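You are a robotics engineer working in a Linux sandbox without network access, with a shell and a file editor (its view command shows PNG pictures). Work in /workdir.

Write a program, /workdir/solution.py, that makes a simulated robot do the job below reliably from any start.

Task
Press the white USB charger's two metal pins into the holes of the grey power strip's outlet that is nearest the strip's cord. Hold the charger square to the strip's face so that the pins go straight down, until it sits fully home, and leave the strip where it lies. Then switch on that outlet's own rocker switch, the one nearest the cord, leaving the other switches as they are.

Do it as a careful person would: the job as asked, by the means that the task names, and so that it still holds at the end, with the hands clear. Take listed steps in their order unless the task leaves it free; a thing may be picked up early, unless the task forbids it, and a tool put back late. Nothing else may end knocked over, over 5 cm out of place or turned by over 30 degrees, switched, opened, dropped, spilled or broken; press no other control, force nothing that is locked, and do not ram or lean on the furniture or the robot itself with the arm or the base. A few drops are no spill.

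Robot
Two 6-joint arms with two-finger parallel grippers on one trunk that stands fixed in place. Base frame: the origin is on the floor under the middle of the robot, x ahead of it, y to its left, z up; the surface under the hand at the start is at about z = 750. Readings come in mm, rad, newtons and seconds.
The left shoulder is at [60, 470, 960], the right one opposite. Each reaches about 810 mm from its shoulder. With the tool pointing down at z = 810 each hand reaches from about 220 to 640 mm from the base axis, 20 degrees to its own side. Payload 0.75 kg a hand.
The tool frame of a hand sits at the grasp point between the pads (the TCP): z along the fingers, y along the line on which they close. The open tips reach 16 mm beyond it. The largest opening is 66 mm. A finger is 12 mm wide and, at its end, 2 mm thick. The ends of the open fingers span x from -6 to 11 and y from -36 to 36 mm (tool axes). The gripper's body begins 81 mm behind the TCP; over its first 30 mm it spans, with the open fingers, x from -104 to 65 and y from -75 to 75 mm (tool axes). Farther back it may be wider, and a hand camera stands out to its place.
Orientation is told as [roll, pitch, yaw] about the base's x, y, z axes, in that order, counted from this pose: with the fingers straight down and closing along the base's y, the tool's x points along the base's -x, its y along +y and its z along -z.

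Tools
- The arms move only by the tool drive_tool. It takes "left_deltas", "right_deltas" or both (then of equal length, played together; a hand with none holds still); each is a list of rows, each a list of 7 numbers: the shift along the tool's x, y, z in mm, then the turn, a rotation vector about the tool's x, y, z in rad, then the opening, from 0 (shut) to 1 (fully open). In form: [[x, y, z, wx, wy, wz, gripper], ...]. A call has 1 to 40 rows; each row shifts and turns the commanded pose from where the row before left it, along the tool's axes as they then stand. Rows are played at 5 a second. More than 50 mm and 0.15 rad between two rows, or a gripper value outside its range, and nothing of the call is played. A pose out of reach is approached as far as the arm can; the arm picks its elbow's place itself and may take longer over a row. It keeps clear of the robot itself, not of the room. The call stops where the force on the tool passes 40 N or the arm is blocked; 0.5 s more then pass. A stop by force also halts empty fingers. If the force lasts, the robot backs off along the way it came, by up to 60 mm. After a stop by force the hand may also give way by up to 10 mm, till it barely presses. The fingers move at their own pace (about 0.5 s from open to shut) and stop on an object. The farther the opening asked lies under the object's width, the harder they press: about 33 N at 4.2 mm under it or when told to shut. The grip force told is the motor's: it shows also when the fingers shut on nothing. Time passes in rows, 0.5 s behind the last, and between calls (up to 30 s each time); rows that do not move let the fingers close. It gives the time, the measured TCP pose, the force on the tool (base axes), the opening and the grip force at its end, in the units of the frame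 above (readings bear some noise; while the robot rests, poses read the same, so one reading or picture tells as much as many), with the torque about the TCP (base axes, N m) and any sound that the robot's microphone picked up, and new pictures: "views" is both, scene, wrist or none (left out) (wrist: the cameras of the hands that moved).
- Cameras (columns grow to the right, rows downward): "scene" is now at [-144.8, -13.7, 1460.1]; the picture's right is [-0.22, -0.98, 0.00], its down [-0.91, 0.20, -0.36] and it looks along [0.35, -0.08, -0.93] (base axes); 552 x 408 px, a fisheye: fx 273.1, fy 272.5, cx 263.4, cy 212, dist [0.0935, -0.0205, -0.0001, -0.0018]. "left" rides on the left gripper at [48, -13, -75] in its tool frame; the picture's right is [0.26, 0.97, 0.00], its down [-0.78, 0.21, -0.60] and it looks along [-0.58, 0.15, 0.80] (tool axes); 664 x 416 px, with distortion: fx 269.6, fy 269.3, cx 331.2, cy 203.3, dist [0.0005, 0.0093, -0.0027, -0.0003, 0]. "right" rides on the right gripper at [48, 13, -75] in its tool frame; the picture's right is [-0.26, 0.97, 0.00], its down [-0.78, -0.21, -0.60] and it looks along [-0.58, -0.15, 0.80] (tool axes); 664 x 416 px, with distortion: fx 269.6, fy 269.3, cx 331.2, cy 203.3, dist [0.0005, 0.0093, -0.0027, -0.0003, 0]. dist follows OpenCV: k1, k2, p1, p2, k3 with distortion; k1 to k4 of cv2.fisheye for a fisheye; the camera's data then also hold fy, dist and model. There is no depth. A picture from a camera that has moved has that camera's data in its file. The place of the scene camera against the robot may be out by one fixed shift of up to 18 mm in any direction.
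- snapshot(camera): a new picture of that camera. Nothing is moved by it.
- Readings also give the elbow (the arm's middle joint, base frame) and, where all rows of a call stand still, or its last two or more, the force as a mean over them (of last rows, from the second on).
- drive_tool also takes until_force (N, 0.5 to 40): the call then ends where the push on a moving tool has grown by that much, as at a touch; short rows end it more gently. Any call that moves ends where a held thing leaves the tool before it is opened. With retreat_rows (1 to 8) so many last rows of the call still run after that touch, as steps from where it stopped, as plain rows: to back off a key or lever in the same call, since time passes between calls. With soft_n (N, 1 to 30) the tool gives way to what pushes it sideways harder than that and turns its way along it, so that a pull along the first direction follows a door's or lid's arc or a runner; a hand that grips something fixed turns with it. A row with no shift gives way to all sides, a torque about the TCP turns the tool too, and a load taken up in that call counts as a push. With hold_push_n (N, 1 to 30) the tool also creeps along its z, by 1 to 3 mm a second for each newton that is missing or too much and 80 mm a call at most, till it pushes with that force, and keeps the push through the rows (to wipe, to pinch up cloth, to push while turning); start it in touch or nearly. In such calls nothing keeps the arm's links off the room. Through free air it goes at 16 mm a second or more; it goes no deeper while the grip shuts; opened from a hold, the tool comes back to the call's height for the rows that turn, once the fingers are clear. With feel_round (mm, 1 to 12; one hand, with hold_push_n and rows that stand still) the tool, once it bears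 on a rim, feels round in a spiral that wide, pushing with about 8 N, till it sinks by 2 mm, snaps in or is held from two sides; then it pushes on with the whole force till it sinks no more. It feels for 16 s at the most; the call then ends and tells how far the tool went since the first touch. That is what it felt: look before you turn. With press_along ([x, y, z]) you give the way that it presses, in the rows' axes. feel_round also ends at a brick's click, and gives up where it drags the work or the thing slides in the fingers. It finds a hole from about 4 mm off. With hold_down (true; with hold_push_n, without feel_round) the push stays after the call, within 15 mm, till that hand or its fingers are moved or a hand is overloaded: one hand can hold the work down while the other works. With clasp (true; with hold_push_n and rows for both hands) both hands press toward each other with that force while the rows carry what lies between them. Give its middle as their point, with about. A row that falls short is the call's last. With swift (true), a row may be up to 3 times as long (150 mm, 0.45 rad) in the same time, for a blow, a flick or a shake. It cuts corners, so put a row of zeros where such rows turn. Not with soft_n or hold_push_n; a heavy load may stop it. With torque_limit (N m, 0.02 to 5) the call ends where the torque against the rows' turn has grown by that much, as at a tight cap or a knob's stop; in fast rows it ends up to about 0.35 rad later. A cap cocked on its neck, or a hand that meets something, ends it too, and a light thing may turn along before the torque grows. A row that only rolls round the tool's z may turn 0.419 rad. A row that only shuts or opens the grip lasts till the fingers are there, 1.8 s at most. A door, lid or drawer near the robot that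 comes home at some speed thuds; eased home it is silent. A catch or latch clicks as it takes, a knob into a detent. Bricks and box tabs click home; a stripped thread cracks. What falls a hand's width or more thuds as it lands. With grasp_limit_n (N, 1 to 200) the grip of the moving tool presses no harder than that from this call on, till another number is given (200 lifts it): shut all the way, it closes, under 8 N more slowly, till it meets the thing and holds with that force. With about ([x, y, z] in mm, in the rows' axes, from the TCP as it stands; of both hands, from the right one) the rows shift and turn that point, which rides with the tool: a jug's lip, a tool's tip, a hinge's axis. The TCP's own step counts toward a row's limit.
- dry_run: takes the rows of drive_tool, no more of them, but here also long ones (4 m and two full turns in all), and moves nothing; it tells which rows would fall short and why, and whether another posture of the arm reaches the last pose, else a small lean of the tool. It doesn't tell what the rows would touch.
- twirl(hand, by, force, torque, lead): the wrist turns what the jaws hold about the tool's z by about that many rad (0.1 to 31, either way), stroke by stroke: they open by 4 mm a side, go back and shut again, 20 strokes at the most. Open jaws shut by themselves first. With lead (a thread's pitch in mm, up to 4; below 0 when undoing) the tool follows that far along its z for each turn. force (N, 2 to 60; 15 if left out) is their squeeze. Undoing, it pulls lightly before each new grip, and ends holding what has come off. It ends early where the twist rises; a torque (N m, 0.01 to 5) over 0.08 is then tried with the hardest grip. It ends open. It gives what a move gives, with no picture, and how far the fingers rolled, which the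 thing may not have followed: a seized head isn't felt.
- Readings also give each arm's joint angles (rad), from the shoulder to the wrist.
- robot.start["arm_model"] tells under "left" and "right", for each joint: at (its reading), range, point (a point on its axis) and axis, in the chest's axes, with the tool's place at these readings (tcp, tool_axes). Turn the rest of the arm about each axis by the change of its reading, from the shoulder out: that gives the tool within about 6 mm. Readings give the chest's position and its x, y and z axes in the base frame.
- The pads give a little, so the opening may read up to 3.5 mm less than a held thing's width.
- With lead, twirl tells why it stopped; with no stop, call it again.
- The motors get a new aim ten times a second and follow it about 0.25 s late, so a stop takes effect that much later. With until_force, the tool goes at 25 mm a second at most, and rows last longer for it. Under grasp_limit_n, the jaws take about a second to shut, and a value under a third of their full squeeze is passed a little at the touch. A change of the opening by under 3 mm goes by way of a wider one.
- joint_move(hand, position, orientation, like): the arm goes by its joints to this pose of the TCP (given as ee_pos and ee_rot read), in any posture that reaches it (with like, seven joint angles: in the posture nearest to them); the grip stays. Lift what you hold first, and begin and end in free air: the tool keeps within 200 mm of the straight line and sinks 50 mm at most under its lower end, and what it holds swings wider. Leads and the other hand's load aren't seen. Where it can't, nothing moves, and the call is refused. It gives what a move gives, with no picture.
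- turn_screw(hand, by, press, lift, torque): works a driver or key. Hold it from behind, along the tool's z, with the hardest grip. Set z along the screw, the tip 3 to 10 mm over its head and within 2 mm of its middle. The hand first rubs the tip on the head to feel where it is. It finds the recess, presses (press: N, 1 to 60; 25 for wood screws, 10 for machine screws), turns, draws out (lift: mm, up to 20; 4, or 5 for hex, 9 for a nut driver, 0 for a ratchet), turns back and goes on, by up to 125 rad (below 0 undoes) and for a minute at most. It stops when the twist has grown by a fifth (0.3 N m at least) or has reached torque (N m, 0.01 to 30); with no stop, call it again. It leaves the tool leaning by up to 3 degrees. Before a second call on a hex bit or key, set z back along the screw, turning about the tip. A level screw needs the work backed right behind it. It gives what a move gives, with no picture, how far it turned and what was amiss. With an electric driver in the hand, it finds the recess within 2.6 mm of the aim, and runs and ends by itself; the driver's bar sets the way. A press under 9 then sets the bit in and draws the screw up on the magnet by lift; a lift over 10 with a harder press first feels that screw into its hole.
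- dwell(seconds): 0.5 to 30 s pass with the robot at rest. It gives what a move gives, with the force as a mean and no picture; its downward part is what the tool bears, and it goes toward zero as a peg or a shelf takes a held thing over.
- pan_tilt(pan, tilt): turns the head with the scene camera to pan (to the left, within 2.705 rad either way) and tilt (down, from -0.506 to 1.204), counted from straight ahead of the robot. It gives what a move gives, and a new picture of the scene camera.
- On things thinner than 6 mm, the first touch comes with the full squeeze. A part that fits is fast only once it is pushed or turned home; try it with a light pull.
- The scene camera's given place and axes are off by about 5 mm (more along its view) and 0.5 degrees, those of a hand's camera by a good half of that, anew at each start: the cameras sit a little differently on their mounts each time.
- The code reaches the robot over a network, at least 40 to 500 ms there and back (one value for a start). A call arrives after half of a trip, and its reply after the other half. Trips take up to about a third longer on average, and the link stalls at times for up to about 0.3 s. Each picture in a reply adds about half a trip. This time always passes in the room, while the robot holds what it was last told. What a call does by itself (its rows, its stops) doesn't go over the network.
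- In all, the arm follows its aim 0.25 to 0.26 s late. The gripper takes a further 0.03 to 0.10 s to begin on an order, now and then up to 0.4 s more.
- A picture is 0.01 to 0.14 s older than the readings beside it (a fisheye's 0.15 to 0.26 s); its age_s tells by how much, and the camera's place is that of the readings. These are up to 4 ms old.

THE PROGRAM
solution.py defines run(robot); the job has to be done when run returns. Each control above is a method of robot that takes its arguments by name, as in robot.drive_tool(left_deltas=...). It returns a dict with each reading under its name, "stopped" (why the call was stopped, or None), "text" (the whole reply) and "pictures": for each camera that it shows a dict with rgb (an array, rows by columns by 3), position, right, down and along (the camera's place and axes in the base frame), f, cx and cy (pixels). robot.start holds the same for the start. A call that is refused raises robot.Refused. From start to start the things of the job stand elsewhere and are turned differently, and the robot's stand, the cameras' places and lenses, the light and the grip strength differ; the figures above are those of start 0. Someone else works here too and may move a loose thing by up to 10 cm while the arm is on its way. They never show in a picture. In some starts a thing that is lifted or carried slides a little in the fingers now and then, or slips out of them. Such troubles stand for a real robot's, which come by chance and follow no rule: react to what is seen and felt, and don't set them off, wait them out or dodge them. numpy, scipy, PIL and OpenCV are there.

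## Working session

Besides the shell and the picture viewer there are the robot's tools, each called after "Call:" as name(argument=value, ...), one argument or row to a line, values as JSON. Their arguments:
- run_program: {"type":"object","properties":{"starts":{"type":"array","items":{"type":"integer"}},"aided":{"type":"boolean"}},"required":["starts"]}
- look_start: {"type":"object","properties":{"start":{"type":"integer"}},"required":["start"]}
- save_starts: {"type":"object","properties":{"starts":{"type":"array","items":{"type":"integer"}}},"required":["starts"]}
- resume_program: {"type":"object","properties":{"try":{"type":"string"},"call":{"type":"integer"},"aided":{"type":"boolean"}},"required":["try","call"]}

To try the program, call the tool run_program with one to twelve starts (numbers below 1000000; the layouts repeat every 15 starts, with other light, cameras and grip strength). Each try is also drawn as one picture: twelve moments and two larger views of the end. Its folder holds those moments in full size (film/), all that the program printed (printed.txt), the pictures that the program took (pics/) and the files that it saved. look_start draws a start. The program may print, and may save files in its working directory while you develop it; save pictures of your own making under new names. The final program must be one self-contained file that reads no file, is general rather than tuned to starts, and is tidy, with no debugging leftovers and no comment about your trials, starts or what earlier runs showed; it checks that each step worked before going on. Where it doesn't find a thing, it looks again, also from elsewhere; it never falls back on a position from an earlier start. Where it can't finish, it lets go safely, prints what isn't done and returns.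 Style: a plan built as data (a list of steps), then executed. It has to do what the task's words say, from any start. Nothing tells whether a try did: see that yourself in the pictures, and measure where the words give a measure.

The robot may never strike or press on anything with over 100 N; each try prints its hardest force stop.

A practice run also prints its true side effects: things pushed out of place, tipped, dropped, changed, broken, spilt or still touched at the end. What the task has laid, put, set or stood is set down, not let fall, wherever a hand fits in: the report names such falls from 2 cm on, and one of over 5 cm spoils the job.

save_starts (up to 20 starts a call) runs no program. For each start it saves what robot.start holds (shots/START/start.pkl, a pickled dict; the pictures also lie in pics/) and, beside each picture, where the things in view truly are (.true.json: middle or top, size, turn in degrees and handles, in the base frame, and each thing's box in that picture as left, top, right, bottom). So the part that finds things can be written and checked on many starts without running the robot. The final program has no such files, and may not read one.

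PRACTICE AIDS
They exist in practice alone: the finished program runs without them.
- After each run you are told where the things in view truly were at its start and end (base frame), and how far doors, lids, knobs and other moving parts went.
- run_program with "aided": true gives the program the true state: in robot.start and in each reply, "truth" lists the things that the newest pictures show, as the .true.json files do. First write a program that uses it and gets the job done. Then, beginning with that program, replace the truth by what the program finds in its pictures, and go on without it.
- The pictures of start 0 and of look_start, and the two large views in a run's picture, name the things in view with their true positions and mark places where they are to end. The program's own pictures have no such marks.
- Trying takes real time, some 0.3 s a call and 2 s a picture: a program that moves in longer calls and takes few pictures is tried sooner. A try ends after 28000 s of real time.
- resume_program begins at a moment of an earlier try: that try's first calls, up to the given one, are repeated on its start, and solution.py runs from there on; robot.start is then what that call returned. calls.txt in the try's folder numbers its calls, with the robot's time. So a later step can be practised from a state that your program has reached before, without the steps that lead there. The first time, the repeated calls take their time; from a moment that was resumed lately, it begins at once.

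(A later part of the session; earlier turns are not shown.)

```bash
cd /workdir; cat src/c_room.py src/d_arm.py
```

```text
# ---------------------------------------------------------------- the table from above

def on_table(picture, level, cell=4):
    """A grid over the work area on that level, and its pixels."""
    (x0, y0), (x1, y1) = WORK_AREA
    x, y = np.meshgrid(np.arange(x0, x1, cell), np.arange(y0, y1, cell), indexing="ij")
    grid = np.stack([x, y, np.full(x.shape, level)], axis=-1).astype(float)
    return grid, picture.see(grid)


def patches(picture, mask, level):
    """Middle, width and length of each patch of a mask, laid out on that level."""
    grid, pixels = on_table(picture, level)
    laid = cv2.morphologyEx((sample(mask.astype(np.float32), pixels) > 0.5).astype(np.uint8),
                            cv2.MORPH_OPEN, disc(4))
    for blob in blobs(laid):
        points = grid[blob[:, 1], blob[:, 0]]
        yield (points.mean(axis=0), *np.sqrt(12 * abs(np.linalg.eigvalsh(np.cov(points[:, :2].T)))))


def spot_strip(scene, level):
    """Rough middle of the strip in the scene picture, or None."""
    warm, pink = cv2.blur(scene.warm, (3, 3)), cv2.blur(scene.pink, (3, 3))
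    mask = (warm - 2 * pink > 0.07) & (pink < -0.025) & (scene.light > scene.DARK)
    fits = [(abs(width - 75) + abs(length - 320) / 3, middle)
            for middle, width, length in patches(scene, mask, level) if width > 35 and length > 150]
    return min(fits, key=lambda fit: fit[0])[1] if fits else None


def spot_chargers(scene, level):
    """Rough places of the patches in the scene picture that may be the charger, likeliest first."""
    warm = scene.warm - cv2.medianBlur(
        np.clip(scene.warm * 500 + 128, 0, 255).astype(np.uint8), 41) / 500 + 128 / 500
    mask = (warm > 0.055) & (scene.light > scene.DARK)
    fits = []
    for middle, width, length in patches(scene, mask, level):
        pixels = scene.see(middle + box_corners(((-6, -6, 0), (6, 6, 0))))
        if 15 < width and length < 90 and np.median(sample(warm, pixels)) < 0.3:
            fits.append((abs(width - 42) + abs(length - 52) / 2, middle))
    return [middle for _, middle in sorted(fits, key=lambda fit: fit[0])]


class Room:
    """What the hands must keep clear of: table, platform, strip and the clutter on the table."""

    CELL = 4
    LAYERS = ((0, 4), (14, 40), (56, 145))  # what may reach the first height is given the second

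    def __init__(self):
        self.table, self.strip, self.charger, self.clutter = TABLE_Z, None, None, []

    def map_clutter(self, scene, charger=None):
        """Takes whatever is not bare table, strip or charger in the scene picture for clutter."""
        warm, pink = cv2.blur(scene.warm, (3, 3)), cv2.blur(scene.pink, (3, 3))
        odd = (abs(warm - 2 * pink) > 0.075) | (abs(warm) > 0.13) | (scene.light < scene.DARK)
        known = [] if self.strip is None else [carry(self.strip, box_corners(STRIP_BOX))]
        known += [] if charger is None else [carry(charger, np.vstack(PARTS))]
        for points in known:
            odd &= cv2.dilate(scene.cover(scene.see(points)), disc(9)) == 0
        odd = cv2.morphologyEx(odd.astype(np.uint8), cv2.MORPH_OPEN, disc(2))
        bulky = cv2.morphologyEx(odd, cv2.MORPH_OPEN, disc(7))
        self.clutter = []
        for least, height in self.LAYERS:
            filled = True
            for z in np.linspace(0, least, 5):
                grid, pixels = on_table(scene, self.table + z, self.CELL)
                filled &= sample((bulky if least else odd).astype(np.float32), pixels) > 0.5
            filled &= grid[..., 0] > PLATFORM_BOX[1][0] + 74
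            if filled.any():
                self.clutter.append((height, distance_transform_edt(~filled) * self.CELL))

    def distance(self, points, with_table=True):
        """Distance of points from the nearest obstacle."""
        height = points[..., 2] - self.table
        nearest = box_distance(points, PLATFORM_BOX)
        if with_table:
            nearest = np.minimum(nearest, height)
        if self.strip is not None:
            local = carry(inv(self.strip), points)
            for box in (STRIP_BOX, ROCKERS_BOX, CORD_BOX):
                nearest = np.minimum(nearest, box_distance(local, box))
        if self.charger is not None:
            nearest = np.minimum(nearest, body_distance(carry(inv(self.charger), points)))
        for top, beside in self.clutter:
            cells = np.round((points[..., :2] - WORK_AREA[0]) / self.CELL).astype(int)
            inside = np.clip(cells, 0, np.array(beside.shape) - 1)
            sideways = beside[inside[..., 0], inside[..., 1]] + norm(cells - inside) * self.CELL
            nearest = np.minimum(nearest, np.hypot(sideways, np.maximum(height - top, 0)) - 3)
        return nearest


# ---------------------------------------------------------------- the arms

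def hand_points(gap):
    """Points on the hand's hull in the tool frame, for this opening (or for each of several)."""
    fingers = np.array([(x, side * depth, z, side / 2) for z, half_width, thickness in (
        (16, 6, 2), (4, 10, 6), (-10, 15, 10), (-30, 23, 16), (-52, 30, 22), (-80, 24, 22))
        for x, side, depth in product((-half_width, half_width), (-1, 1), (0, thickness))])
    rail = product((-22, 22), (-76, -40, 0, 40, 76), (-81, -104), [0])
    camera = product((42, 66), (-24, 24), (-74, -97), [0])
    motor = product((-105, -65), (-26, 26), (-102, -135), [0])
    wrist = product((-32, 32), (-28, 28), (-150, -220), [0])
    points = np.vstack([fingers, *rail, *camera, *motor, *wrist])
    return points[:, :3] + np.multiply.outer(gap, np.outer(points[:, 3], Y))


class Arm:
    """One arm: its kinematics, its calibration and its motion.

    Joint vectors are motor readings; the links truly stand at these plus `offsets`.
    """

    LOW = np.array([-3.054, -1.815, 0.38, -3.054, -1.832, -3.054])
    HIGH = np.array([3.054, 1.221, 3.106, 3.054, 2.199, 3.054])
    UPPER_ARM, FOREARM, HAND = np.array([60, 0, 300.0]), 300.0, 199.8
    STIFFNESS = np.array([130, 130, 130, 65, 65, 65]) * 1e3  # N mm / rad
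    LEVER = np.array([500, 550, 400, 150, 200, 40.0])  # about how many mm a joint moves the work

    def __init__(self, robot, name):
        self.robot, self.name = robot, name
        self.sign = 1 if name == "right" else -1
        self.shoulder = np.add(robot.start["chest position"], (60, -470 * self.sign, 0))
        self.offsets, self.tone, self.opening = np.zeros(6), None, 1.0
        self.note(robot.start)
        self.aim, self.lag = self.joints, self.usual_lag(self.joints)
        self.mount = inv(self.forward(self.joints)) @ camera_place(robot.start["pictures"][name])
        self.given_mount = self.mount

    # kinematics

    def elbow(self, joints):
        q = np.moveaxis(joints, -1, 0)
        return (shift(self.shoulder) @ spin(Z, self.sign * q[0]) @ spin(Y, q[1])
                @ shift(self.UPPER_ARM) @ spin(Y, q[2]))

    def forward(self, joints):
        q = np.moveaxis(joints, -1, 0)
        return (self.elbow(joints) @ shift(self.FOREARM * Z) @ spin(Z, self.sign * q[3])
                @ spin(Y, q[4]) @ spin(Z, self.sign * q[5]) @ shift(self.HAND * Z))

    def inverse(self, tools):
        """Joints for each pose, with the wrist bent either way (second last axis)."""
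        wrist = carry(tools, -self.HAND * Z) - self.shoulder
        upper, crook = norm(self.UPPER_ARM), np.arctan2(*self.UPPER_ARM[::2])
        cosine = (norm(wrist) ** 2 - upper ** 2 - self.FOREARM ** 2) / (2 * upper * self.FOREARM)
        bend = np.arccos(np.clip(cosine, -1, 1))
        waist = np.arctan2(wrist[..., 1], wrist[..., 0])
        lean = (np.arctan2(norm(wrist[..., :2]), wrist[..., 2])
                - np.arctan2(self.FOREARM * np.sin(bend), upper + self.FOREARM * np.cos(bend)))
        rest = spin(Y, -lean - bend) @ spin(Z, -waist) @ tools
        return np.stack([np.stack([
            self.sign * waist, lean - crook, bend + crook,
            self.sign * np.arctan2(way * rest[..., 1, 2], way * rest[..., 0, 2]),
            way * np.arccos(np.clip(rest[..., 2, 2], -1, 1)),
            self.sign * np.arctan2(way * rest[..., 2, 1], -way * rest[..., 2, 0])], axis=-1)
            for way in (1, -1)], axis=-2)

    def postures(self, tools):
        return self.inverse(tools) - self.offsets

    def play_left(self, joints):
        """Angle by which the joints are from the nearest end of their range."""
        return np.minimum(joints - self.LOW, self.HIGH - joints).min(axis=-1)

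    def tool_at(self, joints):
        return self.forward(joints + self.offsets)

    @property
    def tool(self):
        return self.tool_at(self.joints)

    def usual_lag(self, joints):
        """By how much friction keeps each joint behind its command, turning down and turning up."""
        reach = norm((carry(self.forward(joints), -self.HAND * Z) - self.shoulder)[..., :2])
        light = np.array([(-2.5, -12, -10, -4, -4, -3), (2.5, 14, 7, 4, 6, 3)])
        per_mm = np.outer((-0.1, -0.012), np.eye(6)[1])
        return 1e-3 * (light + np.multiply.outer(np.maximum(reach - 300, 0), per_mm))

    def strain(self, joints, point, force):
        """How far the commands must lead the joints to exert this force at a point of the tool."""
        moved = carry(self.tool_at(joints + 1e-4 * np.eye(6)), point)
        return (moved - carry(self.tool_at(joints), point)) @ force / 1e-4 / self.STIFFNESS

    def clearance(self, room, joints, gap, with_table=True):
        """Room that hand and forearm have to spare, beyond a margin that grows from the TCP."""
        hull, tools = hand_points(gap), self.tool_at(joints)
        hand = room.distance(carry(tools, hull), with_table) - 1.5 - 0.07 * norm(hull)
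        forearm = carry(self.elbow(joints + self.offsets), np.outer((100, 170, 240, 300), Z))
        return np.minimum(hand.min(axis=-1), room.distance(forearm).min(axis=-1) - 55)

    def effort(self, room, tools, gap, rise=0.0):
        """How cramped the arm is at each pose and this far above it (infinite: it can't be there).

        Also gives the joints for the upper pose.
        """
        low, high = self.postures(tools), self.postures(shift(rise * Z) @ tools)
        play = np.minimum(self.play_left(low), self.play_left(high)) - 0.04
        play = np.minimum(play, np.minimum(abs(low[..., 4]), abs(high[..., 4])) - 0.12)
        play = np.where(abs(low - high).max(axis=-1) < 0.7, play, -1)
        way = (np.minimum(play, 0.2) - 0.005 * abs(low[..., 3])).argmax(axis=-1)
        index = (*np.indices(way.shape), way)
        low, high, play = low[index], high[index], play[index]
        effort, good, gap = np.full(play.shape, np.inf), play > 0, np.broadcast_to(gap, play.shape)
        good[good] = self.clearance(room, low[good], gap[good]) > 0
        effort[good] = (0.1 / (play[good] + 0.03)
                        + 6 / (self.clearance(room, low[good], gap[good], with_table=False) + 2))
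        return effort, high

    # readings

    def note(self, reply):
        self.reply = reply
        rotation = Rotation.from_euler("xyz", reply[self.name + "_ee_rot"]).as_matrix()
        read = pose(rotation * (-1, 1, -1), reply[self.name + "_ee_pos"])
        coarse = np.delete(reply[self.name + "_joint angles"], 2)
        fine = min(self.inverse(read), key=lambda joints: norm(joints - coarse))
        self.joints = fine if abs(fine - coarse).max() < 0.03 else coarse
        self.gap = reply[self.name + "_finger_gap"]

    def look(self):
        self.note(self.robot.drive_tool(**{self.name + "_deltas": [[0] * 6 + [self.opening]]},
                                        views="wrist"))
        picture = Picture(self.reply["pictures"][self.name], self.tool @ self.mount, self.tone)
        self.tone = picture.tone
        return picture

    # motion

    def drive(self, rows, **options):
        rows = [[*map(float, row), self.opening] for row in rows]
        self.note(self.robot.drive_tool(**{self.name + "_deltas": rows}, **options))
        return self.reply["stopped"]

    def rows_along(self, path):
        """Rows that command these joint vectors one after the other, split where too long."""
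        steps = [self.aim]
        for joints in path:
            distance, angle = apart(self.forward(steps[-1]), self.forward(joints))
            count = int(max(distance / 42, angle / 0.135)) + 1
            steps += list(np.linspace(steps[-1], joints, count + 1)[1:])
        tools = self.forward(np.array(steps))
        return pack(inv(tools[:-1]) @ tools[1:])

    def follow(self, path):
        rows = self.rows_along([*path, path[-1]])
        stopped = None
        while len(rows) and not stopped:
            stopped, rows = self.drive(rows[:40]), rows[40:]
        self.aim = path[-1]
        distance, angle = apart(self.forward(self.aim), self.forward(self.joints))
        if len(path) > 10: dbg("     follow", self.name, len(path), "to", path[-1], "lag", 1e3 * (self.aim - self.joints), distance, quiet=True)  # DEV
        if stopped or distance > 60 or angle > 10 * DEG:
            self.aim = self.joints
            raise Trouble(f"the {self.name} arm fell short: {stopped or 'out of reach'}")

    def set_gap(self, gap):
        self.opening = gap / FULL_GAP
        self.drive(np.zeros((3, 6)))

    def at_heights(self, path, heights):
        """The path with the shoulder turned so that the TCP keeps to these heights."""
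        path = path.copy()
        for _ in range(4):
            places = self.tool_at(path)[:, :3, 3]
            reach = np.maximum(norm(places[:, :2] - self.shoulder[:2]), 150)
            path[:, 1] = np.minimum(path[:, 1] + (places[:, 2] - heights) / reach, self.HIGH[1])
        return path

    def travel(self, room, goal, load=None):
        """Goes to these joints on the lowest clear way; `load` holds points of what is carried."""
        ends = np.array([self.joints, goal])
        levels = self.tool_at(ends)[:, 2, 3]
        share = np.linspace(0, 1, 161)
        for rise in (None, 0, 25, 50, 80, 120, 170, 230):
            if rise is None:
                along, heights = share, np.interp(share, (0, 1), levels)
            else:
                along = np.interp(share, (0.2, 0.8), (0, 1))
                top = levels.max() + rise
                heights = np.interp(share, (0, 0.2, 0.8, 1), (levels[0], top, top, levels[1]))
            path = self.at_heights(ends[0] + np.outer(along, ends[1] - ends[0]), heights)
            tools = self.tool_at(path)
            spare = self.clearance(room, path, max(self.gap, self.opening * FULL_GAP))
            if load is not None:
                spare = np.minimum(spare, room.distance(carry(tools, load)).min(axis=1))
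            distance, angle = apart(tools[:-1], tools[1:])
            swing = abs(np.diff(path, axis=0)).max(axis=1)
            time = np.cumsum([0, *np.maximum(distance / 28, np.maximum(angle, swing) / 0.11)])
            wanted = np.minimum(18, np.minimum(spare[0] + 3 * time,
                                               spare[-1] + 3 * (time[-1] - time)) - 3)
            if np.all(spare >= wanted):
                count = int(time[-1] * 1.25) + 2
                ticks = time[-1] * np.linspace(0, 1, count + 1)[1:]
                path = np.column_stack([np.interp(ticks, time, q) for q in path.T])
                way = np.clip(np.diff(path, axis=0, prepend=ends[:1]) / 0.004, -1, 1)
                down, up = np.moveaxis(self.usual_lag(path), 1, 0)
                self.follow(path + (up + down + way * (up - down)) / 2)
                self.lag = self.usual_lag(goal)
                dbg("     travel", self.name, rise, self.tool[:3, 3] - tools[-1, :3, 3], quiet=True)  # DEV
                return
        raise Trouble(f"no clear way for the {self.name} arm")

    def line(self, target, stride):
        """Joint vectors along the straight way to a pose, in the present posture."""
        six = pack(inv(self.tool) @ target)
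        count = int(max(norm(six[:3]) / stride, norm(six[3:]) / 0.05)) + 1
        path = [self.joints]
        for choices in self.postures(self.tool @ unpack(np.outer(np.arange(1, count + 1) / count, six))):
            path.append(min(choices, key=lambda joints: norm(joints - path[-1])))
        path = np.array(path)
        if self.play_left(path[-1]) < -0.02 or abs(np.diff(path, axis=0)).max() > 0.6:
            raise Trouble(f"the {self.name} arm can't reach there")
        return path[1:]

    def glide(self, target, within=1.0, tries=5, stride=6):
        """Goes straight to a pose; each joint's command leads by what its friction holds back."""
        for _ in range(tries):
            start, path = self.joints, self.line(target, stride)
            miss = path[-1] - start
            live = abs(miss) * self.LEVER > within / 3
            side, joints = (miss > 0).astype(int), np.arange(6)
            self.follow(np.where(live, path + self.lag[side, joints], start + self.lag.mean(axis=0)))
            usual = np.diff(self.usual_lag(start), axis=0)[0]
            stuck = (self.joints - start) / np.where(live, miss, 1) < 0.25
            seen = self.aim - self.joints + stuck * np.sign(miss) * 0.03 * usual
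            seen = np.clip(seen, -1.2 * usual - 0.02, 1.2 * usual + 0.02)
            span = np.clip((seen - self.lag[1 - side, joints]) * np.sign(miss),
                           0.5 * usual, 1.5 * usual)
            self.lag[side[live], joints[live]] = seen[live]
            self.lag[1 - side[live], joints[live]] = (seen - np.sign(miss) * span)[live]
            distance, angle = apart(self.tool, target)
            dbg("     glide", self.name, self.tool[:3, 3] - target[:3, 3], angle / DEG, "dq", 1e3 * (self.joints - path[-1]), "lag", 1e3 * (self.aim - self.joints), quiet=True)  # DEV
            if distance < within and angle < within * DEG:
                return True
        return False

    def views(self, room, points, elevations, distances):
        """Joints from which the camera sees all these points beyond the fingertips."""
        around, up, away, roll = np.array(list(product(
            np.arange(0, 360, 20) * DEG, np.array(elevations) * DEG, distances,
            np.arange(-80, 81, 20) * DEG))).T
        sight = -np.column_stack([np.cos(around) * np.cos(up), np.sin(around) * np.cos(up),
                                  np.sin(up)])
        level = np.column_stack([np.sin(around), -np.cos(around), 0 * around])
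        aimed = facing(self.mount[:3, :3] @ (0, -0.42, 1), Y)
        tools = (shift(points.mean(axis=0) - sight * away[:, None]) @ facing(sight, level)
                 @ spin(Z, roll) @ inv(aimed) @ shift(-self.mount[:3, 3]))
        seen = carry(inv(tools @ self.mount), points)
        framed = abs(seen[..., :2] / seen[..., 2:] - (0, -0.42)) < (0.9, 0.26)
        tools = tools[framed.all(axis=(1, 2))]
        effort, joints = self.effort(room, tools, FULL_GAP)
        joints = joints[(effort < 1.2) & (joints[:, 4] > 0)]
        return joints[self.clearance(room, joints, FULL_GAP) > 25]


def calibrate(arms, records, strip):
    """Fits joint offsets and camera mounts to sightings of the strip; gives its pose and the misfit."""
    def unfold(values):
        for arm, own in zip(arms, values[4:].reshape(-1, 12)):
            arm.offsets, arm.mount = own[:6], arm.given_mount @ unpack(own[6:])
        return flat_pose(*values[:4])

    rough = np.diag([0.7] * 3 + [0.2 * DEG] * 3) ** 2
    weights = [np.linalg.cholesky(np.linalg.inv(seen.spread + rough)).T for _, _, seen in records]
    usual = np.tile([1.5 * DEG] * 3 + [3 * DEG] * 3 + [3, 3, 6] + [0.4 * DEG] * 3, len(arms))

    def misses(values):
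        lying = unfold(values)
        views = [weight @ pack(inv(arm.tool_at(joints) @ arm.mount @ seen.pose) @ lying)
                 for (arm, joints, seen), weight in zip(records, weights)]
        return np.concatenate([*views, values[4:] / usual, [(values[2] - TABLE_Z - STRIP_HEIGHT) / 3]])

    start = np.concatenate([strip[:3, 3], [heading_of(strip)], np.zeros(12 * len(arms))])
    fit = least_squares(misses, start, x_scale="jac")
    return unfold(fit.x), norm(fit.fun[:6 * len(records)].reshape(-1, 6)).max()
```

```bash
cd /workdir; cat src/e_plan.py src/f_job.py
```

```text
# ---------------------------------------------------------------- choosing grasps

Hold = namedtuple("Hold", "tool gap drawback")  # the tool's pose is told in the charger frame
Move = namedtuple("Move", "arm hold place")

LIFT = 50.0
HOVER = 25.0
SEATS = (pose(), spin(Z, np.pi))  # the two ways in which the pins fit the outlet
SEAT_DRAWBACKS = np.array([0, 8.0])


def plug_holds():
    """Holds that lean so far that the hand can turn the pins down and its camera sees them."""
    return [Hold(shift(22 * Z) @ facing(-np.sin(lean * DEG) * Y - np.cos(lean * DEG) * Z, X),
                 2 * BODY_HALF[0] + spare, abs(lean - 49) / 15 + (26 - spare) / 10)
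            for lean, spare in product((40, 45, 50, 55), (26, 14))]


def carry_holds(skews=((0, 0),), backs=(6,), spares=(26,)):
    """Holds across either pair of the body's sides; the skews turn them about the tool's x and z."""
    holds = []
    for closing, (lean, twist), back, spare in product((X, -X, Y, -Y), skews, backs, spares):
        skew = turn((lean * DEG, 0, twist * DEG))
        drawback = np.hypot(lean, twist) / 6 + (back - 6) / 6 + (26 - spare) / 10
        if spare > 20 or lean == twist == 0:
            square = facing(spin(closing, np.arange(0, 360, 15) * DEG)[:, :3, 2], closing)
            holds += [Hold(tool, 2 * abs(closing) @ BODY_HALF + spare, drawback)
                      for tool in shift(BODY_MIDDLE) @ square @ skew @ shift(-back * Z)]
    return holds


PLUG_HOLDS = plug_holds()
PLAIN_HOLDS = carry_holds()
CARRY_HOLDS = carry_holds(list(product((0, -12, 12, -22, 22), (0, -15, 15))), (6, 12, 18), (26, 14))


def grasp_efforts(arm, room, chargers, holds):
    """The arm's effort with each hold (rows) on each resting charger (columns)."""
    tools, gaps, drawbacks = (np.array(column) for column in zip(*holds))
    rising = np.einsum("cj,hjk->hck", chargers[:, 2, :3], tools[:, :3, 1:3])
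    pairs = np.argwhere((abs(rising[..., 0]) < 0.4) & (rising[..., 1] < -0.4))
    efforts = np.full((len(holds), len(chargers)), np.inf)
    for begin in range(0, len(pairs), 4000):
        h, c = pairs[begin:begin + 4000].T
        efforts[h, c] = arm.effort(room, chargers[c] @ tools[h], gaps[h], LIFT)[0] + drawbacks[h]
    return efforts


def seat_efforts(arm, room, tool):
    """The arm's effort at the outlet for each seat, with the charger held by a tool at that pose."""
    tools = room.strip @ np.array(SEATS) @ tool
    return arm.effort(room, tools, 2 * BODY_HALF[0] + 20, PIN_LENGTH + HOVER)[0] + SEAT_DRAWBACKS


def plug_efforts(arms, room, chargers):
    """Effort of bringing each charger (last axis) to the outlet, by arm and hold."""
    efforts = np.full((len(arms), len(PLUG_HOLDS), len(chargers)), np.inf)
    for arm, own in zip(arms, efforts):
        seats = np.array([[seat_efforts(arm, room, hold.tool).min()] for hold in PLUG_HOLDS])
        if seats.min() < np.inf:
            own[:] = grasp_efforts(arm, room, chargers, PLUG_HOLDS) + seats
    return efforts


def free_places(room, ups, step):
    """Poses in which the charger can be laid on bare table."""
    spots = np.array(list(product(range(270, 640, step), range(-210, 330, step), [room.table])))
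    spots = spots[room.distance(spots, with_table=False) > 45]
    return np.concatenate([resting(up, (spots + abs(up) @ BODY_HALF * Z)[:, None],
                                   np.arange(0, 360, 15) * DEG).reshape(-1, 4, 4) for up in ups])


def plan_move(arms, room, charger):
    """The next move: to the outlet (no place), or to a place from which that is easier."""
    direct = plug_efforts(arms, room, charger[None])[..., 0]
    arm, hold = np.unravel_index(direct.argmin(), direct.shape)
    best, least = Move(arms[arm], PLUG_HOLDS[hold], None), direct.min()
    for ups, step, detours in ((UPS[:1], 30, 0), (UPS, 55, 3)):
        if least < (np.inf if detours else 6):
            return best
        places = free_places(room, ups, step)
        rest = plug_efforts(arms, room, places).min(axis=(0, 1)) + 2
        if detours:
            lays = np.vstack([grasp_efforts(arm, room, places, PLAIN_HOLDS) for arm in arms])
            for _ in range(detours):
                onward = (lays + rest).min(axis=1, keepdims=True)
                rest = np.minimum(rest, (lays + onward).min(axis=0) + 5)
        distance, angle = apart(charger, places)
        rest = rest + distance / 500 + angle / 10
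        places, rest = places[rest < np.inf], rest[rest < np.inf]
        for arm in arms:
            picks = grasp_efforts(arm, room, charger[None], CARRY_HOLDS)[:, 0]
            for k in np.argsort(picks)[:20]:
                if picks[k] + rest.min(initial=np.inf) < least:
                    totals = picks[k] + grasp_efforts(arm, room, places, [CARRY_HOLDS[k]])[0] + rest
                    if totals.min() < least:
                        best, least = Move(arm, CARRY_HOLDS[k], places[totals.argmin()]), totals.min()
    if least == np.inf:
        raise Trouble("neither hand can get at the charger")
    return best


# ---------------------------------------------------------------- the job

def spread_out(views, count, first):
    """So many of these joint vectors, as unlike each other as can be, in a short order."""
    chosen = [views[norm(views - first).argmin()]]
    while len(chosen) < count:
        unlike = norm((views[:, None] - chosen) * (3, 3, 3, 1, 2, 0.7)).min(axis=1)
        chosen.append(views[unlike.argmax()])
    tour = [chosen.pop(0)]
    while chosen:
        tour.append(chosen.pop(norm(np.array(chosen) - tour[-1]).argmin()))
    return tour


def square_round(place, half):
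    return place + box_corners(((-half, -half, 0), (half, half, 0)))


class Job:
    """The steps of the plan, and what they have found out so far."""

    def __init__(self, robot):
        self.robot, self.room = robot, Room()
        self.arms = [Arm(robot, name) for name in ("left", "right")]
        self.arms_out = list(self.arms)
        self.scene_error = None
        self.charger = self.move = self.seat = None
        self.grip = None  # pose of the held charger in the tool frame

    @property
    def face(self):
        return self.room.table + STRIP_HEIGHT

    # looking

    def park(self, but=None):
        for arm in self.arms_out:
            if arm is not but:
                rest = shift((300, -450 * arm.sign, 1035)) @ facing(-Z, Y)
                arm.travel(self.room, arm.postures(rest)[0])
                arm.follow([arm.joints])
        if but and but not in self.arms_out:
            but.drive(np.zeros((1, 6)))
            but.aim = but.joints
        self.arms_out = [but] if but else []

    def scene(self):
        self.park()
        data = self.robot.pan_tilt(pan=0, tilt=1.0)["pictures"]["scene"]
        place = camera_place(data)
        return Picture(data, place if self.scene_error is None else shift(-self.scene_error) @ place)

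    def pictures_of(self, points, elevations, distances, count):
        """Hand camera pictures of these points, from unlike places, by the nearer arm first."""
        for arm in sorted(self.arms, key=lambda arm: norm(arm.shoulder - points.mean(axis=0))):
            views = arm.views(self.room, points, elevations, distances)
            if len(views):
                self.park(but=arm)
                arm.set_gap(FULL_GAP)
                for joints in spread_out(views, count, np.median(views, axis=0)):
                    arm.travel(self.room, joints)
                    yield arm.look()

    def find_strip(self):
        scene = self.scene()
        self.room.strip = None
        self.room.map_clutter(scene)
        spotted = spot_strip(scene, self.face - STRIP_HEIGHT / 2)
        for place in ([] if spotted is None else [spotted]) + SEARCH_PLACES:
            for picture in self.pictures_of(square_round(place, 40), (60, 75), (260, 300), 2):
                sighting = sight_strip(picture, self.face)
                if sighting is not None and sighting.holes.sum() >= 13:
                    strip = picture.place @ sighting.pose
                    self.room.strip = flat_pose(*strip[:2, 3], self.face, heading_of(strip))
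                    return
        raise Trouble("the strip was not found")

    def calibrate_arms(self):
        records = []
        for arm in self.arms_out + [arm for arm in self.arms if arm not in self.arms_out]:
            views = arm.views(self.room, carry(self.room.strip, HOLES), (40, 55, 70), (180, 225, 280))
            if len(views):
                self.park(but=arm)
                for joints in spread_out(views, 6, arm.joints):
                    arm.travel(self.room, joints)
                    sighting = sight_strip(arm.look(), self.face, self.room.strip)
                    if sighting is not None and sighting.holes.sum() >= 12:
                        records.append((arm, arm.joints, sighting))
        if len(records) < 5:
            raise Trouble("the strip was seen too seldom")
        strip, misfit = calibrate(self.arms, records, self.room.strip)
        dbg("calibrated", len(records), "misfit", misfit, "strip", strip[:3, 3], heading_of(strip) / DEG)  # DEV
        for arm in self.arms: dbg(arm.name, arm.offsets / DEG, pack(inv(arm.given_mount) @ arm.mount) / (1, 1, 1, DEG, DEG, DEG))  # DEV
        if misfit > 6:
            for arm in self.arms:
                arm.offsets, arm.mount = np.zeros(6), arm.given_mount
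            raise Trouble("the views of the strip do not agree")
        self.room.strip, self.room.table = strip, strip[2, 3] - STRIP_HEIGHT

    def find_charger(self):
        scene = self.scene()
        middle = carry(self.room.strip, np.mean(STRIP_BOX, axis=0))
        spotted = spot_strip(scene, middle[2])
        dbg("scene strip error", None if spotted is None else spotted - middle)  # DEV
        if spotted is not None and self.scene_error is None and norm(spotted - middle) < 32:
            self.scene_error = spotted - middle
            scene.place = shift(-self.scene_error) @ scene.place
        self.room.map_clutter(scene)
        for place in spot_chargers(scene, self.room.table + 19)[:3] + SEARCH_PLACES:
            for picture in self.pictures_of(square_round(place, 22), (65, 78), (170, 210), 2):
                self.charger = sight_charger(picture, place, (self.room.table, self.face))
                if self.charger is not None:
                    dbg("charger", carry(self.charger, BODY_MIDDLE), "up", self.charger[2, :3], "pins", -self.charger[:3, 2], "scene", place)  # DEV
                    self.room.map_clutter(scene, self.charger)
                    return
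        raise Trouble("the charger was not found")

    # carrying

    def follow_charger(self, arm):
        """Checks from near by that the charger still lies there, and refines its pose."""
        picture = arm.look()
        match = fit_charger(picture, inv(picture.place) @ self.charger,
                            resting_slack(self.charger[2, :3], 0.02, 2.0))
        seen = picture.place @ match.pose
        dbg("near look", match.body, match.pins, pack(inv(self.charger) @ seen) / (1, 1, 1, DEG, DEG, DEG), show=(picture, match.pose))  # DEV
        distance, angle = apart(self.charger @ shift(BODY_MIDDLE), seen @ shift(BODY_MIDDLE))
        if match.body < 0.5 or distance > 12 or angle > 12 * DEG:
            raise Trouble("the charger no longer lies where it was")
        self.charger = seen

    def check_grip(self):
        """Finds how the charger sits in the fingers now; gives the picture."""
        arm = self.move.arm
        picture = arm.look()
        if arm.gap < 2 * BODY_HALF[0] - 7:
            self.grip = None
            raise Trouble("the charger is not between the fingers")
        match = fit_charger(picture, inv(arm.mount) @ self.grip, (6, 6, 6, 0.2, 0.1, 0.1), held=True, reaches=(2, 2, 2))
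        if match.body < 0.8:
            match = max(match, fit_charger(picture, inv(arm.mount) @ self.grip, (6, 6, 6, 0.2, 0.1, 0.1), held=True), key=lambda m: m.body)
        dbg("grip", arm.gap, match.body, match.pins, pack(self.move.hold.tool @ arm.mount @ match.pose) / (1, 1, 1, DEG, DEG, DEG), show=(picture, match.pose))  # DEV
        if match.body < 0.4:
            raise Trouble("the charger can't be made out in the fingers")
        self.grip = arm.mount @ match.pose
        return picture

    def take(self):
        arm, hold, _ = self.move
        self.park(but=arm)
        arm.set_gap(hold.gap)
        self.room.charger = self.charger
        arm.travel(self.room, arm.effort(self.room, (self.charger @ hold.tool)[None], hold.gap, LIFT)[1][0])
        self.room.charger = None
        arm.glide(shift(LIFT * Z) @ self.charger @ hold.tool, within=3)
        for height in (LIFT, 20):
            arm.glide(shift(height * Z) @ self.charger @ hold.tool, within=2)
            self.follow_charger(arm)
        arm.glide(self.charger @ hold.tool, within=1.5)
        self.grip = inv(arm.tool) @ self.charger
        arm.set_gap(0)
        arm.glide(shift(25 * Z) @ arm.tool, within=5)
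        self.check_grip()

    def bring_over(self, charger, rise):
        """Carries the charger to so far above this pose."""
        arm = self.move.arm
        effort, joints = arm.effort(self.room, (charger @ inv(self.grip))[None], arm.gap, rise)
        arm.travel(self.room, joints[0], carry(self.grip, np.vstack(PARTS)[::10]))

    def release(self):
        arm, hold, _ = self.move
        arm.set_gap(hold.gap)
        self.grip = None
        arm.glide(shift(LIFT * Z) @ arm.tool, within=6)

    def lay_down(self, place):
        arm = self.move.arm
        self.bring_over(place, 35)
        self.check_grip()
        tool = place @ self.move.hold.tool
        lowest = carry(tool @ self.grip, PARTS[0])[:, 2].min()
        arm.glide(shift((self.room.table - lowest + 8) * Z) @ tool, within=3)
        arm.glide(shift((self.room.table - lowest - 0.5) * Z) @ tool, within=2, tries=3)
        self.charger = self.room.charger = place
        self.release()

    def lay_handy(self):
        for _ in range(5):
            self.room.charger = None
            self.move = plan_move(self.arms, self.room, self.charger)
            dbg("move", self.move.arm.name, (self.charger @ self.move.hold.tool)[:3, 2], self.move.hold.gap, self.move.hold.drawback, None if self.move.place is None else (carry(self.move.place, BODY_MIDDLE), -self.move.place[:3, 2]))  # DEV
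            if self.move.place is None:
                return
            self.take()
            self.lay_down(self.move.place)
            self.find_charger()
        raise Trouble("the charger does not come to lie handy")

    # plugging in

    def bring_to_outlet(self):
        efforts = seat_efforts(self.move.arm, self.room, inv(self.grip))
        dbg("seats", efforts)  # DEV
        if efforts.min() == np.inf:
            raise Trouble("the charger sits too badly in the fingers")
        self.seat = SEATS[efforts.argmin()]
        self.bring_over(self.room.strip @ self.seat, PIN_LENGTH + HOVER)

    def sight_outlet(self):
        """Looks at pins and holes; gives the charger's pose against its home."""
        picture = self.check_grip()
        sighting = sight_strip(picture, self.face, self.room.strip)
        if sighting is None:
            raise Trouble("the outlet can't be made out")
        strip = picture.place @ sighting.pose
        dbg("outlet", sighting.holes.sum(), pack(inv(self.room.strip) @ strip) / (1, 1, 1, DEG, DEG, DEG), show=(picture, inv(self.move.arm.mount) @ self.grip, sighting.pose))  # DEV
        self.home = strip @ self.seat
        off = inv(self.home) @ self.move.arm.tool @ self.grip
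        dbg("   tips", carry(off, -PIN_LENGTH * Z), pack(off)[3:] / DEG)  # DEV
        return off

    def steer_pins(self):
        arm = self.move.arm
        self.sight_outlet()
        for height in (12, 5, 5):
            arm.glide(self.home @ shift((PIN_LENGTH + height) * Z) @ inv(self.grip), within=0.7)
            self.sight_outlet()


SEARCH_PLACES = [np.array([x, y, TABLE_Z + 20.0]) for x in (420, 560, 290) for y in (0, -170, 170)]

Step = namedtuple("Step", "name action back_to")

PLAN = [
    Step("find the strip", Job.find_strip, "find the strip"),
    Step("calibrate the arms", Job.calibrate_arms, "find the strip"),
    Step("find the charger", Job.find_charger, "find the charger"),
    Step("lay the charger handy", Job.lay_handy, "find the charger"),
    Step("take the charger", Job.take, "find the charger"),
    Step("bring it to the outlet", Job.bring_to_outlet, "find the charger"),
    Step("steer the pins to the holes", Job.steer_pins, "find the charger"),
]


def run(robot):
    job = Job(robot)
    names, at = [step.name for step in PLAN], 0
    job, at = resumed(job, robot, names)  # DEV
    while at < len(PLAN):
        step = PLAN[at]
        if checkpoint(job, step.name): return  # DEV
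        try:
            step.action(job)
            at += 1
        except (Trouble, robot.Refused) as trouble:
            print(f"{step.name}: {trouble}")
            return
```

```bash
cd /workdir; cat dev/build.py dev/wrap.py dev/t_vision.py dev/exp_push.py dev/mont.py; ls runs
```

```text
"""build.py [--final] [--quiet] [--state FILE] [--stop STEP] [--exp FILE]"""
import sys,glob,base64,zlib,pickle,argparse
ap=argparse.ArgumentParser();ap.add_argument('--final',action='store_true');ap.add_argument('--quiet',action='store_true')
ap.add_argument('--state');ap.add_argument('--stop');ap.add_argument('--exp');a=ap.parse_args()
src=''.join(open(f).read() for f in sorted(glob.glob('/workdir/src/?_*.py')))
if a.final:
    src=''.join(l for l in src.splitlines(True) if not l.rstrip().endswith('# DEV'))
else:
    blob,call='',0
    if a.state:
        raw=open(a.state,'rb').read();st=pickle.loads(raw);call=st['call'];blob=base64.b64encode(zlib.compress(raw)).decode()
        print('resume at call',call,'step',st['step'])
    src+=f"\n\nRESUME_STATE={blob!r}\nRESUME_CALL={call}\nSTOP_AT={a.stop!r}\nVERBOSE={not a.quiet}\n"
    src+=open(a.exp).read() if a.exp else "def experiment(job): pass\n"
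    src+=open('/workdir/dev/wrap.py').read()
compile(src,'solution.py','exec')
open('/workdir/solution.py','w').write(src)


# ================================================================ practice-only wrapper
import pickle, base64, zlib, io, traceback, time as _time
np.set_printoptions(precision=2, suppress=True, linewidth=220)
_LOG, _TEXT, _SHOWN = [], [], [0]
_CALLS = [RESUME_CALL]


def dbg(*args, quiet=False, show=None):
    text = f"[{_CALLS[0]}] " + " ".join(f"{a:.2f}" if isinstance(a, (float, np.floating)) else str(a) for a in args)
    _TEXT.append(text)
    if not quiet and VERBOSE:
        print(text)
    if show is not None:
        picture, charger, strip = (*show, None)[:3]
        k = 2
        im = cv2.resize(np.clip(picture.rgb * 1.3, 0, 255).astype(np.uint8)[..., ::-1], None, fx=k, fy=k, interpolation=cv2.INTER_CUBIC)
        def dots(px, colour, r=1):
            for p in px:
                cv2.circle(im, tuple(int(v) for v in ((p + .5) * k - .5) * 8), r * 6, colour, -1, cv2.LINE_AA, 3)
        if charger is not None:
            dots(picture.project(carry(charger, outline(picture, charger, True)[0][::2])), (0, 255, 0))
        if strip is not None:
            dots(picture.project(carry(strip, HOLES)), (0, 0, 255), 2)
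        cv2.imwrite(f"seen_{_CALLS[0]:03d}.jpg", im)


class _Robot:
    def __init__(self, robot):
        self._robot, self.start, self.Refused = robot, robot.start, robot.Refused
        _LOG.append((RESUME_CALL, "start", {}, dict(robot.start)))

    def __getattr__(self, name):
        def call(**kw):
            _CALLS[0] += 1
            reply = getattr(self._robot, name)(**kw)
            _LOG.append((_CALLS[0], name, kw, dict(reply)))
            return reply
        return call


def _plain(x):
    if isinstance(x, Arm):
        return ("ARM", x.name)
    if isinstance(x, tuple) and hasattr(x, "_fields"):
        return ("NT", type(x).__name__, [_plain(v) for v in x])
    if isinstance(x, list):
    return x


def _unplain(x, job):
    if isinstance(x, tuple) and len(x) and isinstance(x[0], str):
        if x[0] == "ARM":
            return job.arms[x[1] == "right"]
        if x[0] == "NT":
            return globals()[x[1]](*[_unplain(v, job) for v in x[2]])
    if isinstance(x, list):
        return [_unplain(v, job) for v in x]
    return x


def checkpoint(job, name):
    state = dict(step=name, call=_CALLS[0], room=dict(vars(job.room)),
                 arms=[{k: v for k, v in vars(a).items() if k not in ("robot", "reply")} for a in job.arms],
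                 job={k: _plain(v) for k, v in vars(job).items() if k not in ("robot", "room", "arms")})
    pickle.dump(state, open(f"state_{_CALLS[0]:03d}.pkl", "wb"))
    dbg("==", name)
    if name == STOP_AT:
        experiment(job)
        return True


def resumed(job, robot, names):
    if not RESUME_STATE:
        return job, 0
    state = pickle.loads(zlib.decompress(base64.b64decode(RESUME_STATE)))
    vars(job.room).update(state["room"])
    for arm, own in zip(job.arms, state["arms"]):
        vars(arm).update(own)
    vars(job).update({k: _unplain(v, job) for k, v in state["job"].items()})
    if state["step"] not in names:
        experiment(job)
        return job, len(names)
    return job, names.index(state["step"])


_run = run


def run(robot):
    t = _time.process_time()
    try:
        if RESUME_STATE:
            robot.start.setdefault("pictures", {})
            for name in ("left", "right"):
                robot.start["pictures"].setdefault(name, dict(right=X, down=Y, along=Z, position=X))
        _run(_Robot(robot))
    except Exception:
        print(traceback.format_exc()[-1500:])
    finally:
        print("calls", _CALLS[0], "cpu", round(_time.process_time() - t))
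        open("debug.txt", "w").write("\n".join(_TEXT) + "\n")
        pickle.dump(_LOG, open("log.pkl", "wb"))
import sys,pickle,time,json,glob
src=''.join(open(f).read() for f in sorted(glob.glob('/workdir/src/?_*.py')))
exec(compile(src,'src','exec'))
open('/tmp/src.py','w').write(src)
np.set_printoptions(precision=2,suppress=True,linewidth=200)
def truth(s):
    T={}
    for c in ['scene','left','right']:
        for t in json.load(open(f'/workdir/shots/{s}/pics/000_{c}.true.json'))['things']: T.setdefault(t['name'],t)
    return T
def true_strip(T):
    h=(T['power strip']['yaw']-90)*DEG
    if 'fifth outlet switch' not in T: return flat_pose(*T['power strip']['centre'][:2],783,h)@shift((-79,18.5,0))
    return flat_pose(*T['fifth outlet switch']['centre'][:2],783,h)@shift((0,37,0))
class Fake:
    def __init__(s,start): s.start=start
def dbg(*a,**k): pass
def load(run,*more):
    """pictures of a run by call number, placed with the run's last calibration"""
    L=pickle.load(open(f'/workdir/runs/{run}/log.pkl','rb'))
    st=pickle.load(open(sorted(glob.glob(f'/workdir/runs/{run}/state_*.pkl'))[-1],'rb'))
    arms={n:Arm(Fake(L[0][3]),n) for n in ('left','right')}
    for a,o in zip(arms.values(),st['arms']): vars(a).update(o)
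    for m in more: L+=pickle.load(open(f'/workdir/runs/{m}/log.pkl','rb'))[1:]
    P={}
    for n,name,kw,r in L[1:]:
        for h,a in arms.items():
            if h in r.get('pictures',{}) and h+'_deltas' in kw:
                a.note(r);P[n]=(lambda d=r['pictures'][h],pl=a.tool@a.mount,t=a.tone:Picture(d,pl,t)),r,a
    return P,st,L
def overlay(picture,chargers,k=2,crop=None):
    im=cv2.resize(np.clip(picture.rgb*1.4,0,255).astype(np.uint8)[...,::-1],None,fx=k,fy=k,interpolation=cv2.INTER_CUBIC)
    for c,col in zip(chargers,[(0,255,0),(0,0,255),(255,100,0)]):
        for p in picture.project(carry(c,outline(picture,c,True)[0][::2])): cv2.circle(im,tuple(int(v) for v in ((p+.5)*k-.5)*8),6,col,-1,cv2.LINE_AA,3)
    if crop:
        x,y=(picture.project(carry(chargers[0],BODY_MIDDLE))*k).astype(int);im=np.pad(im,((crop,crop),(crop,crop),(0,0)))[y:y+2*crop,x:x+2*crop]
    return im
def experiment(job):
    job.steer_pins();arm=job.move.arm
    arm.glide(job.home@shift(15*Z)@inv(job.grip),within=.6);job.sight_outlet()
    home,grip=job.home,job.grip
    for F in (0,0,3,6,9,12,15,20,25):
        off=inv(home)@arm.tool@grip;h=off[2,3]
        path=arm.line(home@shift(max(h-4,-1)*Z)@inv(grip),1.5)
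        miss=path[-1]-arm.joints;way=np.clip(miss*arm.LEVER/.5,-1,1)
        down,up=arm.lag;lead=(up+down+way*(up-down))/2
        strain=arm.strain(arm.joints,grip[:3,3],-F*Z)
        arm.follow(path+lead+strain)
        off=inv(home)@arm.tool@grip
        dbg('F',F,'read',pack(off)/(1,1,1,DEG,DEG,DEG),arm.reply['left_force'],arm.reply['left_torque'],'lag',1e3*(arm.aim-arm.joints),[l for l in arm.reply['text'].split('\n') if 'sound' in l or 'click' in l])
        job.sight_outlet()
        dbg('    truth',[(t['centre'],t['yaw']) for t in arm.reply['truth'] if t['name'] in ('USB charger','power strip')])
import sys
from PIL import Image, ImageDraw
def mont(files,out,cols=3,scale=1.0,crop=None):
    ims=[Image.open(f).convert('RGB') for f in files]
    if crop: ims=[i.crop(crop) for i in ims]
    ims=[i.resize((int(i.width*scale),int(i.height*scale)),Image.BICUBIC) for i in ims]
    w=max(i.width for i in ims);h=max(i.height for i in ims)
    W=Image.new('RGB',(w*min(cols,len(ims)),h*((len(ims)+cols-1)//cols)))
    for k,(i,f) in enumerate(zip(ims,files)):
        ImageDraw.Draw(i).text((3,3),'/'.join(f.split('/')[-3:]).replace('pics/',''),fill=(255,255,0))
        W.paste(i,((k%cols)*w,(k//cols)*h))
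    W.save(out)
if __name__=='__main__':
    mont(sys.argv[4:],sys.argv[1],int(sys.argv[2]),float(sys.argv[3]))
002_start0
003_start2
004_start12
005_start3
006_start3
006_start7
006_start9
007_start14
008_start14
009_start3
010_start3
```

```bash
cd /workdir; ls runs/010_start3 runs/009_start3; cat runs/010_start3/debug.txt | cut -c1-220 | head -90; python3 dev/mont.py pics/a.png 2 0.6 $(ls runs/010_start3/seen_*.jpg | sed -n '1p;4p;7p;10p')
```

```text
runs/009_start3:
calls.txt
debug.txt
film
film.png
log.pkl
pics
printed.txt
seen_051.jpg
seen_054.jpg
seen_058.jpg
seen_060.jpg
seen_083.jpg
seen_087.jpg
seen_095.jpg
seen_097.jpg
seen_102.jpg
seen_106.jpg
seen_109.jpg
solution.py
state_000.pkl
state_011.pkl
state_038.pkl
state_045.pkl
state_073.pkl
state_095.pkl
state_096.pkl

runs/010_start3:
calls.txt
debug.txt
film
film.png
log.pkl
pics
printed.txt
seen_097.jpg
seen_102.jpg
seen_106.jpg
seen_108.jpg
seen_111.jpg
seen_113.jpg
seen_115.jpg
seen_117.jpg
seen_119.jpg
seen_121.jpg
seen_123.jpg
seen_125.jpg
seen_127.jpg
seen_129.jpg
solution.py
state_096.pkl
[96] == steer the pins to the holes
[97] grip 30.80 0.93 1.00 [-0.29  1.75 -0.12 -0.04  0.66  1.18]
[97] outlet 10 [-0.39 -0.12 -0.08 -0.3   0.08  0.03]
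[97]    tips [-2.51  0.16 22.81] [0.07 0.65 0.12]
[98]      glide left [ 0.68  0.26 -1.02] 0.51 dq [-0.32  4.53 -6.47 -7.32  2.57 11.92] lag [  0.35   8.28  -3.53  11.32  -6.57 -14.92]
[99]      glide left [ 0.77  0.64 -2.08] 0.36 dq [-0.48  4.77 -3.39 -5.29 -2.94 -1.65] lag [  0.16 -26.66  10.39  16.61  -3.63 -13.27]
[100]      glide left [-1.78 -0.66 -0.31] 0.34 dq [ 1.41  0.5   5.01  7.38  1.36 -5.33] lag [  1.09 -28.21   5.37   9.23   4.64  -5.92]
[101]      glide left [-0.5  -0.25 -0.03] 0.38 dq [ 0.2   1.41 -0.67  0.73  3.27 -6.36] lag [ -2.7  -29.62  -2.86   3.88  -6.91  -8.56]
[102] grip 30.80 0.94 1.00 [-0.28  1.84 -0.14  0.2   0.64  1.11]
[102] outlet 10 [-0.46  0.34 -0.04 -0.2   0.1   0.04]
[102]    tips [ 0.25 -0.45 12.3 ] [ 0.16 -0.3  -0.44]
[103]      glide left [ 0.56  0.17 -0.85] 0.58 dq [ -0.67   2.14  -0.58   1.15  -2.05 -12.09] lag [-2.03  6.14  6.22  8.08 -5.16 -1.17]
[104]      glide left [-1.24  0.65 -0.55] 0.68 dq [-0.5   0.11  2.96 -1.19  1.69  9.21] lag [  1.59 -30.77   3.27   8.32   2.94  -7.39]
[105]      glide left [ 0.3  -0.09  0.62] 0.20 dq [ 0.35 -1.28 -1.63 -2.67  0.49  0.63] lag [  1.23 -10.93  -3.6    7.47  -5.64 -11.02]
[106] grip 30.80 0.94 1.00 [-0.29  1.87 -0.15  0.19  0.52  0.57]
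[106] outlet 9 [-0.68  0.16 -0.1  -0.33  0.09  0.02]
[106]    tips [1.01 0.26 5.87] [ 0.18 -0.3  -0.67]
[107]      glide left [0.44 0.2  0.4 ] 0.32 dq [ 0.12 -2.21  0.04 -2.33 -2.41 -1.42] lag [ -2.15 -28.56   4.85  10.41  -3.23  -7.45]
[108] grip 30.80 0.93 1.00 [-0.26  1.88 -0.15  0.17  0.48  0.82]
[108] outlet 9 [-0.64  0.14 -0.06 -0.27  0.09  0.01]
[108]    tips [0.38 0.54 5.48] [ 0.1  -0.3   0.18]
[109]      glide left [-0.59  0.22  0.82] 0.10 dq [ 0.26 -4.27  4.16  0.71 -1.62  0.68] lag [ 0.97 10.41 -7.81  5.49  4.56 -6.52]
[110]      glide left [ 0.19 -0.4  -0.18] 0.10 dq [ 0.97  0.28 -0.16  1.28 -2.12  0.64] lag [-1.3  10.12 -8.15  6.58  6.98 -9.17]
[111] grip 30.80 0.93 1.00 [-0.25  1.98 -0.18  0.57  0.6   1.37]
[111] outlet 9 [-0.32 -0.47 -0.38 -0.37 -0.01  0.13]
[111]    tips [0.22 0.48 2.1 ] [0.54 0.19 0.52]
[112] F 0 read [ 1.11 -0.54 12.83 -0.42 -0.11 -0.11] [-11.1, 3.6, 7.1] [0.28, -0.2, 0.12] lag [-0.71  9.46 -3.43  7.57 -0.57 -9.01] []
[113] grip 30.80 0.92 1.00 [-0.28  2.07 -0.19  0.73  0.52  0.62]
[113] outlet 6 [-0.55  0.35  0.04 -0.14  0.06 -0.06]
[113]    tips [ 1.46 -1.29 -0.6 ] [-0.48 -0.27 -0.66]
[113]     truth [([376.0, 171.0, 809.0], 69.0), ([445.0, 134.0, 766.0], 70.0)]
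[114] F 0 read [ 1.28 -0.54 12.62 -0.54 -0.1  -0.11] [-3.4, 3.8, 10.6] [-0.1, 0.14, -0.12] lag [  3.21  13.63  10.03   5.84 -15.06 -11.64] []
[115] grip 30.80 0.93 0.58 [-0.3   2.04 -0.18  0.63  0.58  0.47]
[115] outlet 7 [43.09 -0.36 -0.15 -0.32  0.04  0.08]
[115]    tips [-43.05   0.04  -2.96] [-0.23 -0.03 -0.9 ]
[115]     truth [([375.0, 172.0, 807.0], 69.0), ([445.0, 133.0, 766.0], 70.0)]
[116] F 3 read [ 0.22  0.02  6.79 -0.11 -0.08  0.05] [2.4, 1.2, 10.8] [-0.04, 0.14, -0.27] lag [ 1.76 20.12  8.58  3.79 -9.03 -8.32] []
[117] grip 30.80 0.89 0.12 [-0.32  2.03 -0.16  0.56  0.59  0.47]
[117] outlet 6 [-0.03 -0.64 -0.03 -0.3   0.04  0.14]
[117]    tips [-0.17  0.27 -6.64] [-0.24 -0.13 -0.86]
[117]     truth [([375.0, 172.0, 803.0], 69.0), ([445.0, 133.0, 766.0], 70.0)]
[118] F 6 read [ 0.65  0.11  4.51 -0.28  0.1   0.22] [-10.8, 7.1, 20.0] [0.02, 0.24, -0.18] lag [  3.16  30.79   1.43  -2.44 -18.2  -13.62] []
[119] grip 30.80 0.89 0.04 [-0.3   2.13 -0.17  0.89  0.54  0.76]
[119] outlet 8 [ 0.28 -0.62 -0.33 -0.33  0.08  0.03]
[119]    tips [ 0.01  0.33 -8.63] [ 0.01  0.01 -0.26]
[119]     truth [([375.0, 172.0, 801.0], 70.0), ([445.0, 133.0, 766.0], 70.0)]
[120] F 9 read [ 0.38  0.08  0.2  -0.32  0.    0.21] [4.6, 0.4, 20.8] [0.14, 0.1, -0.3] lag [  3.25  35.45  15.28 -12.08 -20.55  -5.73] []
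[121] grip 30.80 0.92 0.00 [-0.28  2.14 -0.13  0.96  0.57  0.77]
[121] outlet 8 [43.02 -0.34 -0.3  -0.31  0.02  0.05]
[121]    tips [-43.     0.15 -12.84] [ 0.01 -0.02 -0.23]
[121]     truth [([375.0, 172.0, 797.0], 70.0), ([445.0, 133.0, 766.0], 70.0)]
[122] F 12 read [ 0.45  0.09  0.1  -0.32  0.03  0.39] [-3.8, 2.4, 26.8] [0.17, 0.23, -0.33] lag [  3.28  48.86   6.05 -20.67 -25.36  -7.78] []
[123] grip 30.80 0.93 0.00 [-0.26  2.16 -0.05  1.    0.47  0.69]
[123] outlet 8 [ 0.03 -0.22 -0.31 -0.26  0.03  0.06]
[123]    tips [  0.15  -0.07 -12.93] [ 0.   -0.14 -0.2 ]
[123]     truth [([375.0, 172.0, 796.0], 70.0), ([445.0, 133.0, 766.0], 70.0)]
[124] F 15 read [ 0.5  -0.09 -0.1  -0.32  0.1   0.36] [-4.4, 3.8, 32.9] [0.32, 0.05, -0.18] lag [  2.83  57.03  11.64 -23.95 -28.71  -9.28] []
[125] grip 30.80 0.92 0.00 [-0.28  2.19  0.    1.16  0.53  0.75]
[125] outlet 8 [43.04 -0.3  -0.39 -0.23  0.06  0.04]
[125]    tips [-42.89   0.02 -12.95] [ 0.13 -0.05 -0.16]
[125]     truth [([375.0, 172.0, 796.0], 70.0), ([445.0, 133.0, 766.0], 70.0)]
[126] F 20 read [ 0.59 -0.05 -0.2  -0.32  0.1   0.36] [-0.5, 2.7, 38.2] [-0.09, 0.29, -0.54] lag [  2.91  65.17  20.11 -30.95 -39.07  -9.51] []
[127] grip 30.80 0.92 0.00 [-0.32  2.22  0.02  1.38  0.65  0.57]
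[127] outlet 8 [43.11 -0.28 -0.42 -0.28  0.06 -0.03]
[127]    tips [-42.89  -0.03 -12.99] [ 0.4   0.08 -0.27]
[127]     truth [([375.0, 172.0, 796.0], 70.0), ([445.0, 133.0, 766.0], 70.0)]
[128] F 25 read [ 0.6  -0.03 -2.21 -0.05 -0.02  0.95] [5.0, -1.5, 38.4] [-0.03, 0.07, -0.19] lag [  1.13  69.75  22.56 -47.35 -33.82  -4.95] []
[129] grip 30.80 0.92 0.00 [-0.18  2.15  1.92  1.02  0.63  0.37]
[129] outlet 8 [43.18 -0.24 -0.6  -0.31  0.04  0.  ]
[129]    tips [-42.87   0.04 -12.92] [ 0.35  0.03 -0.  ]
[129]     truth [([375.0, 172.0, 796.0], 70.0), ([445.0, 133.0, 766.0], 70.0)]
```

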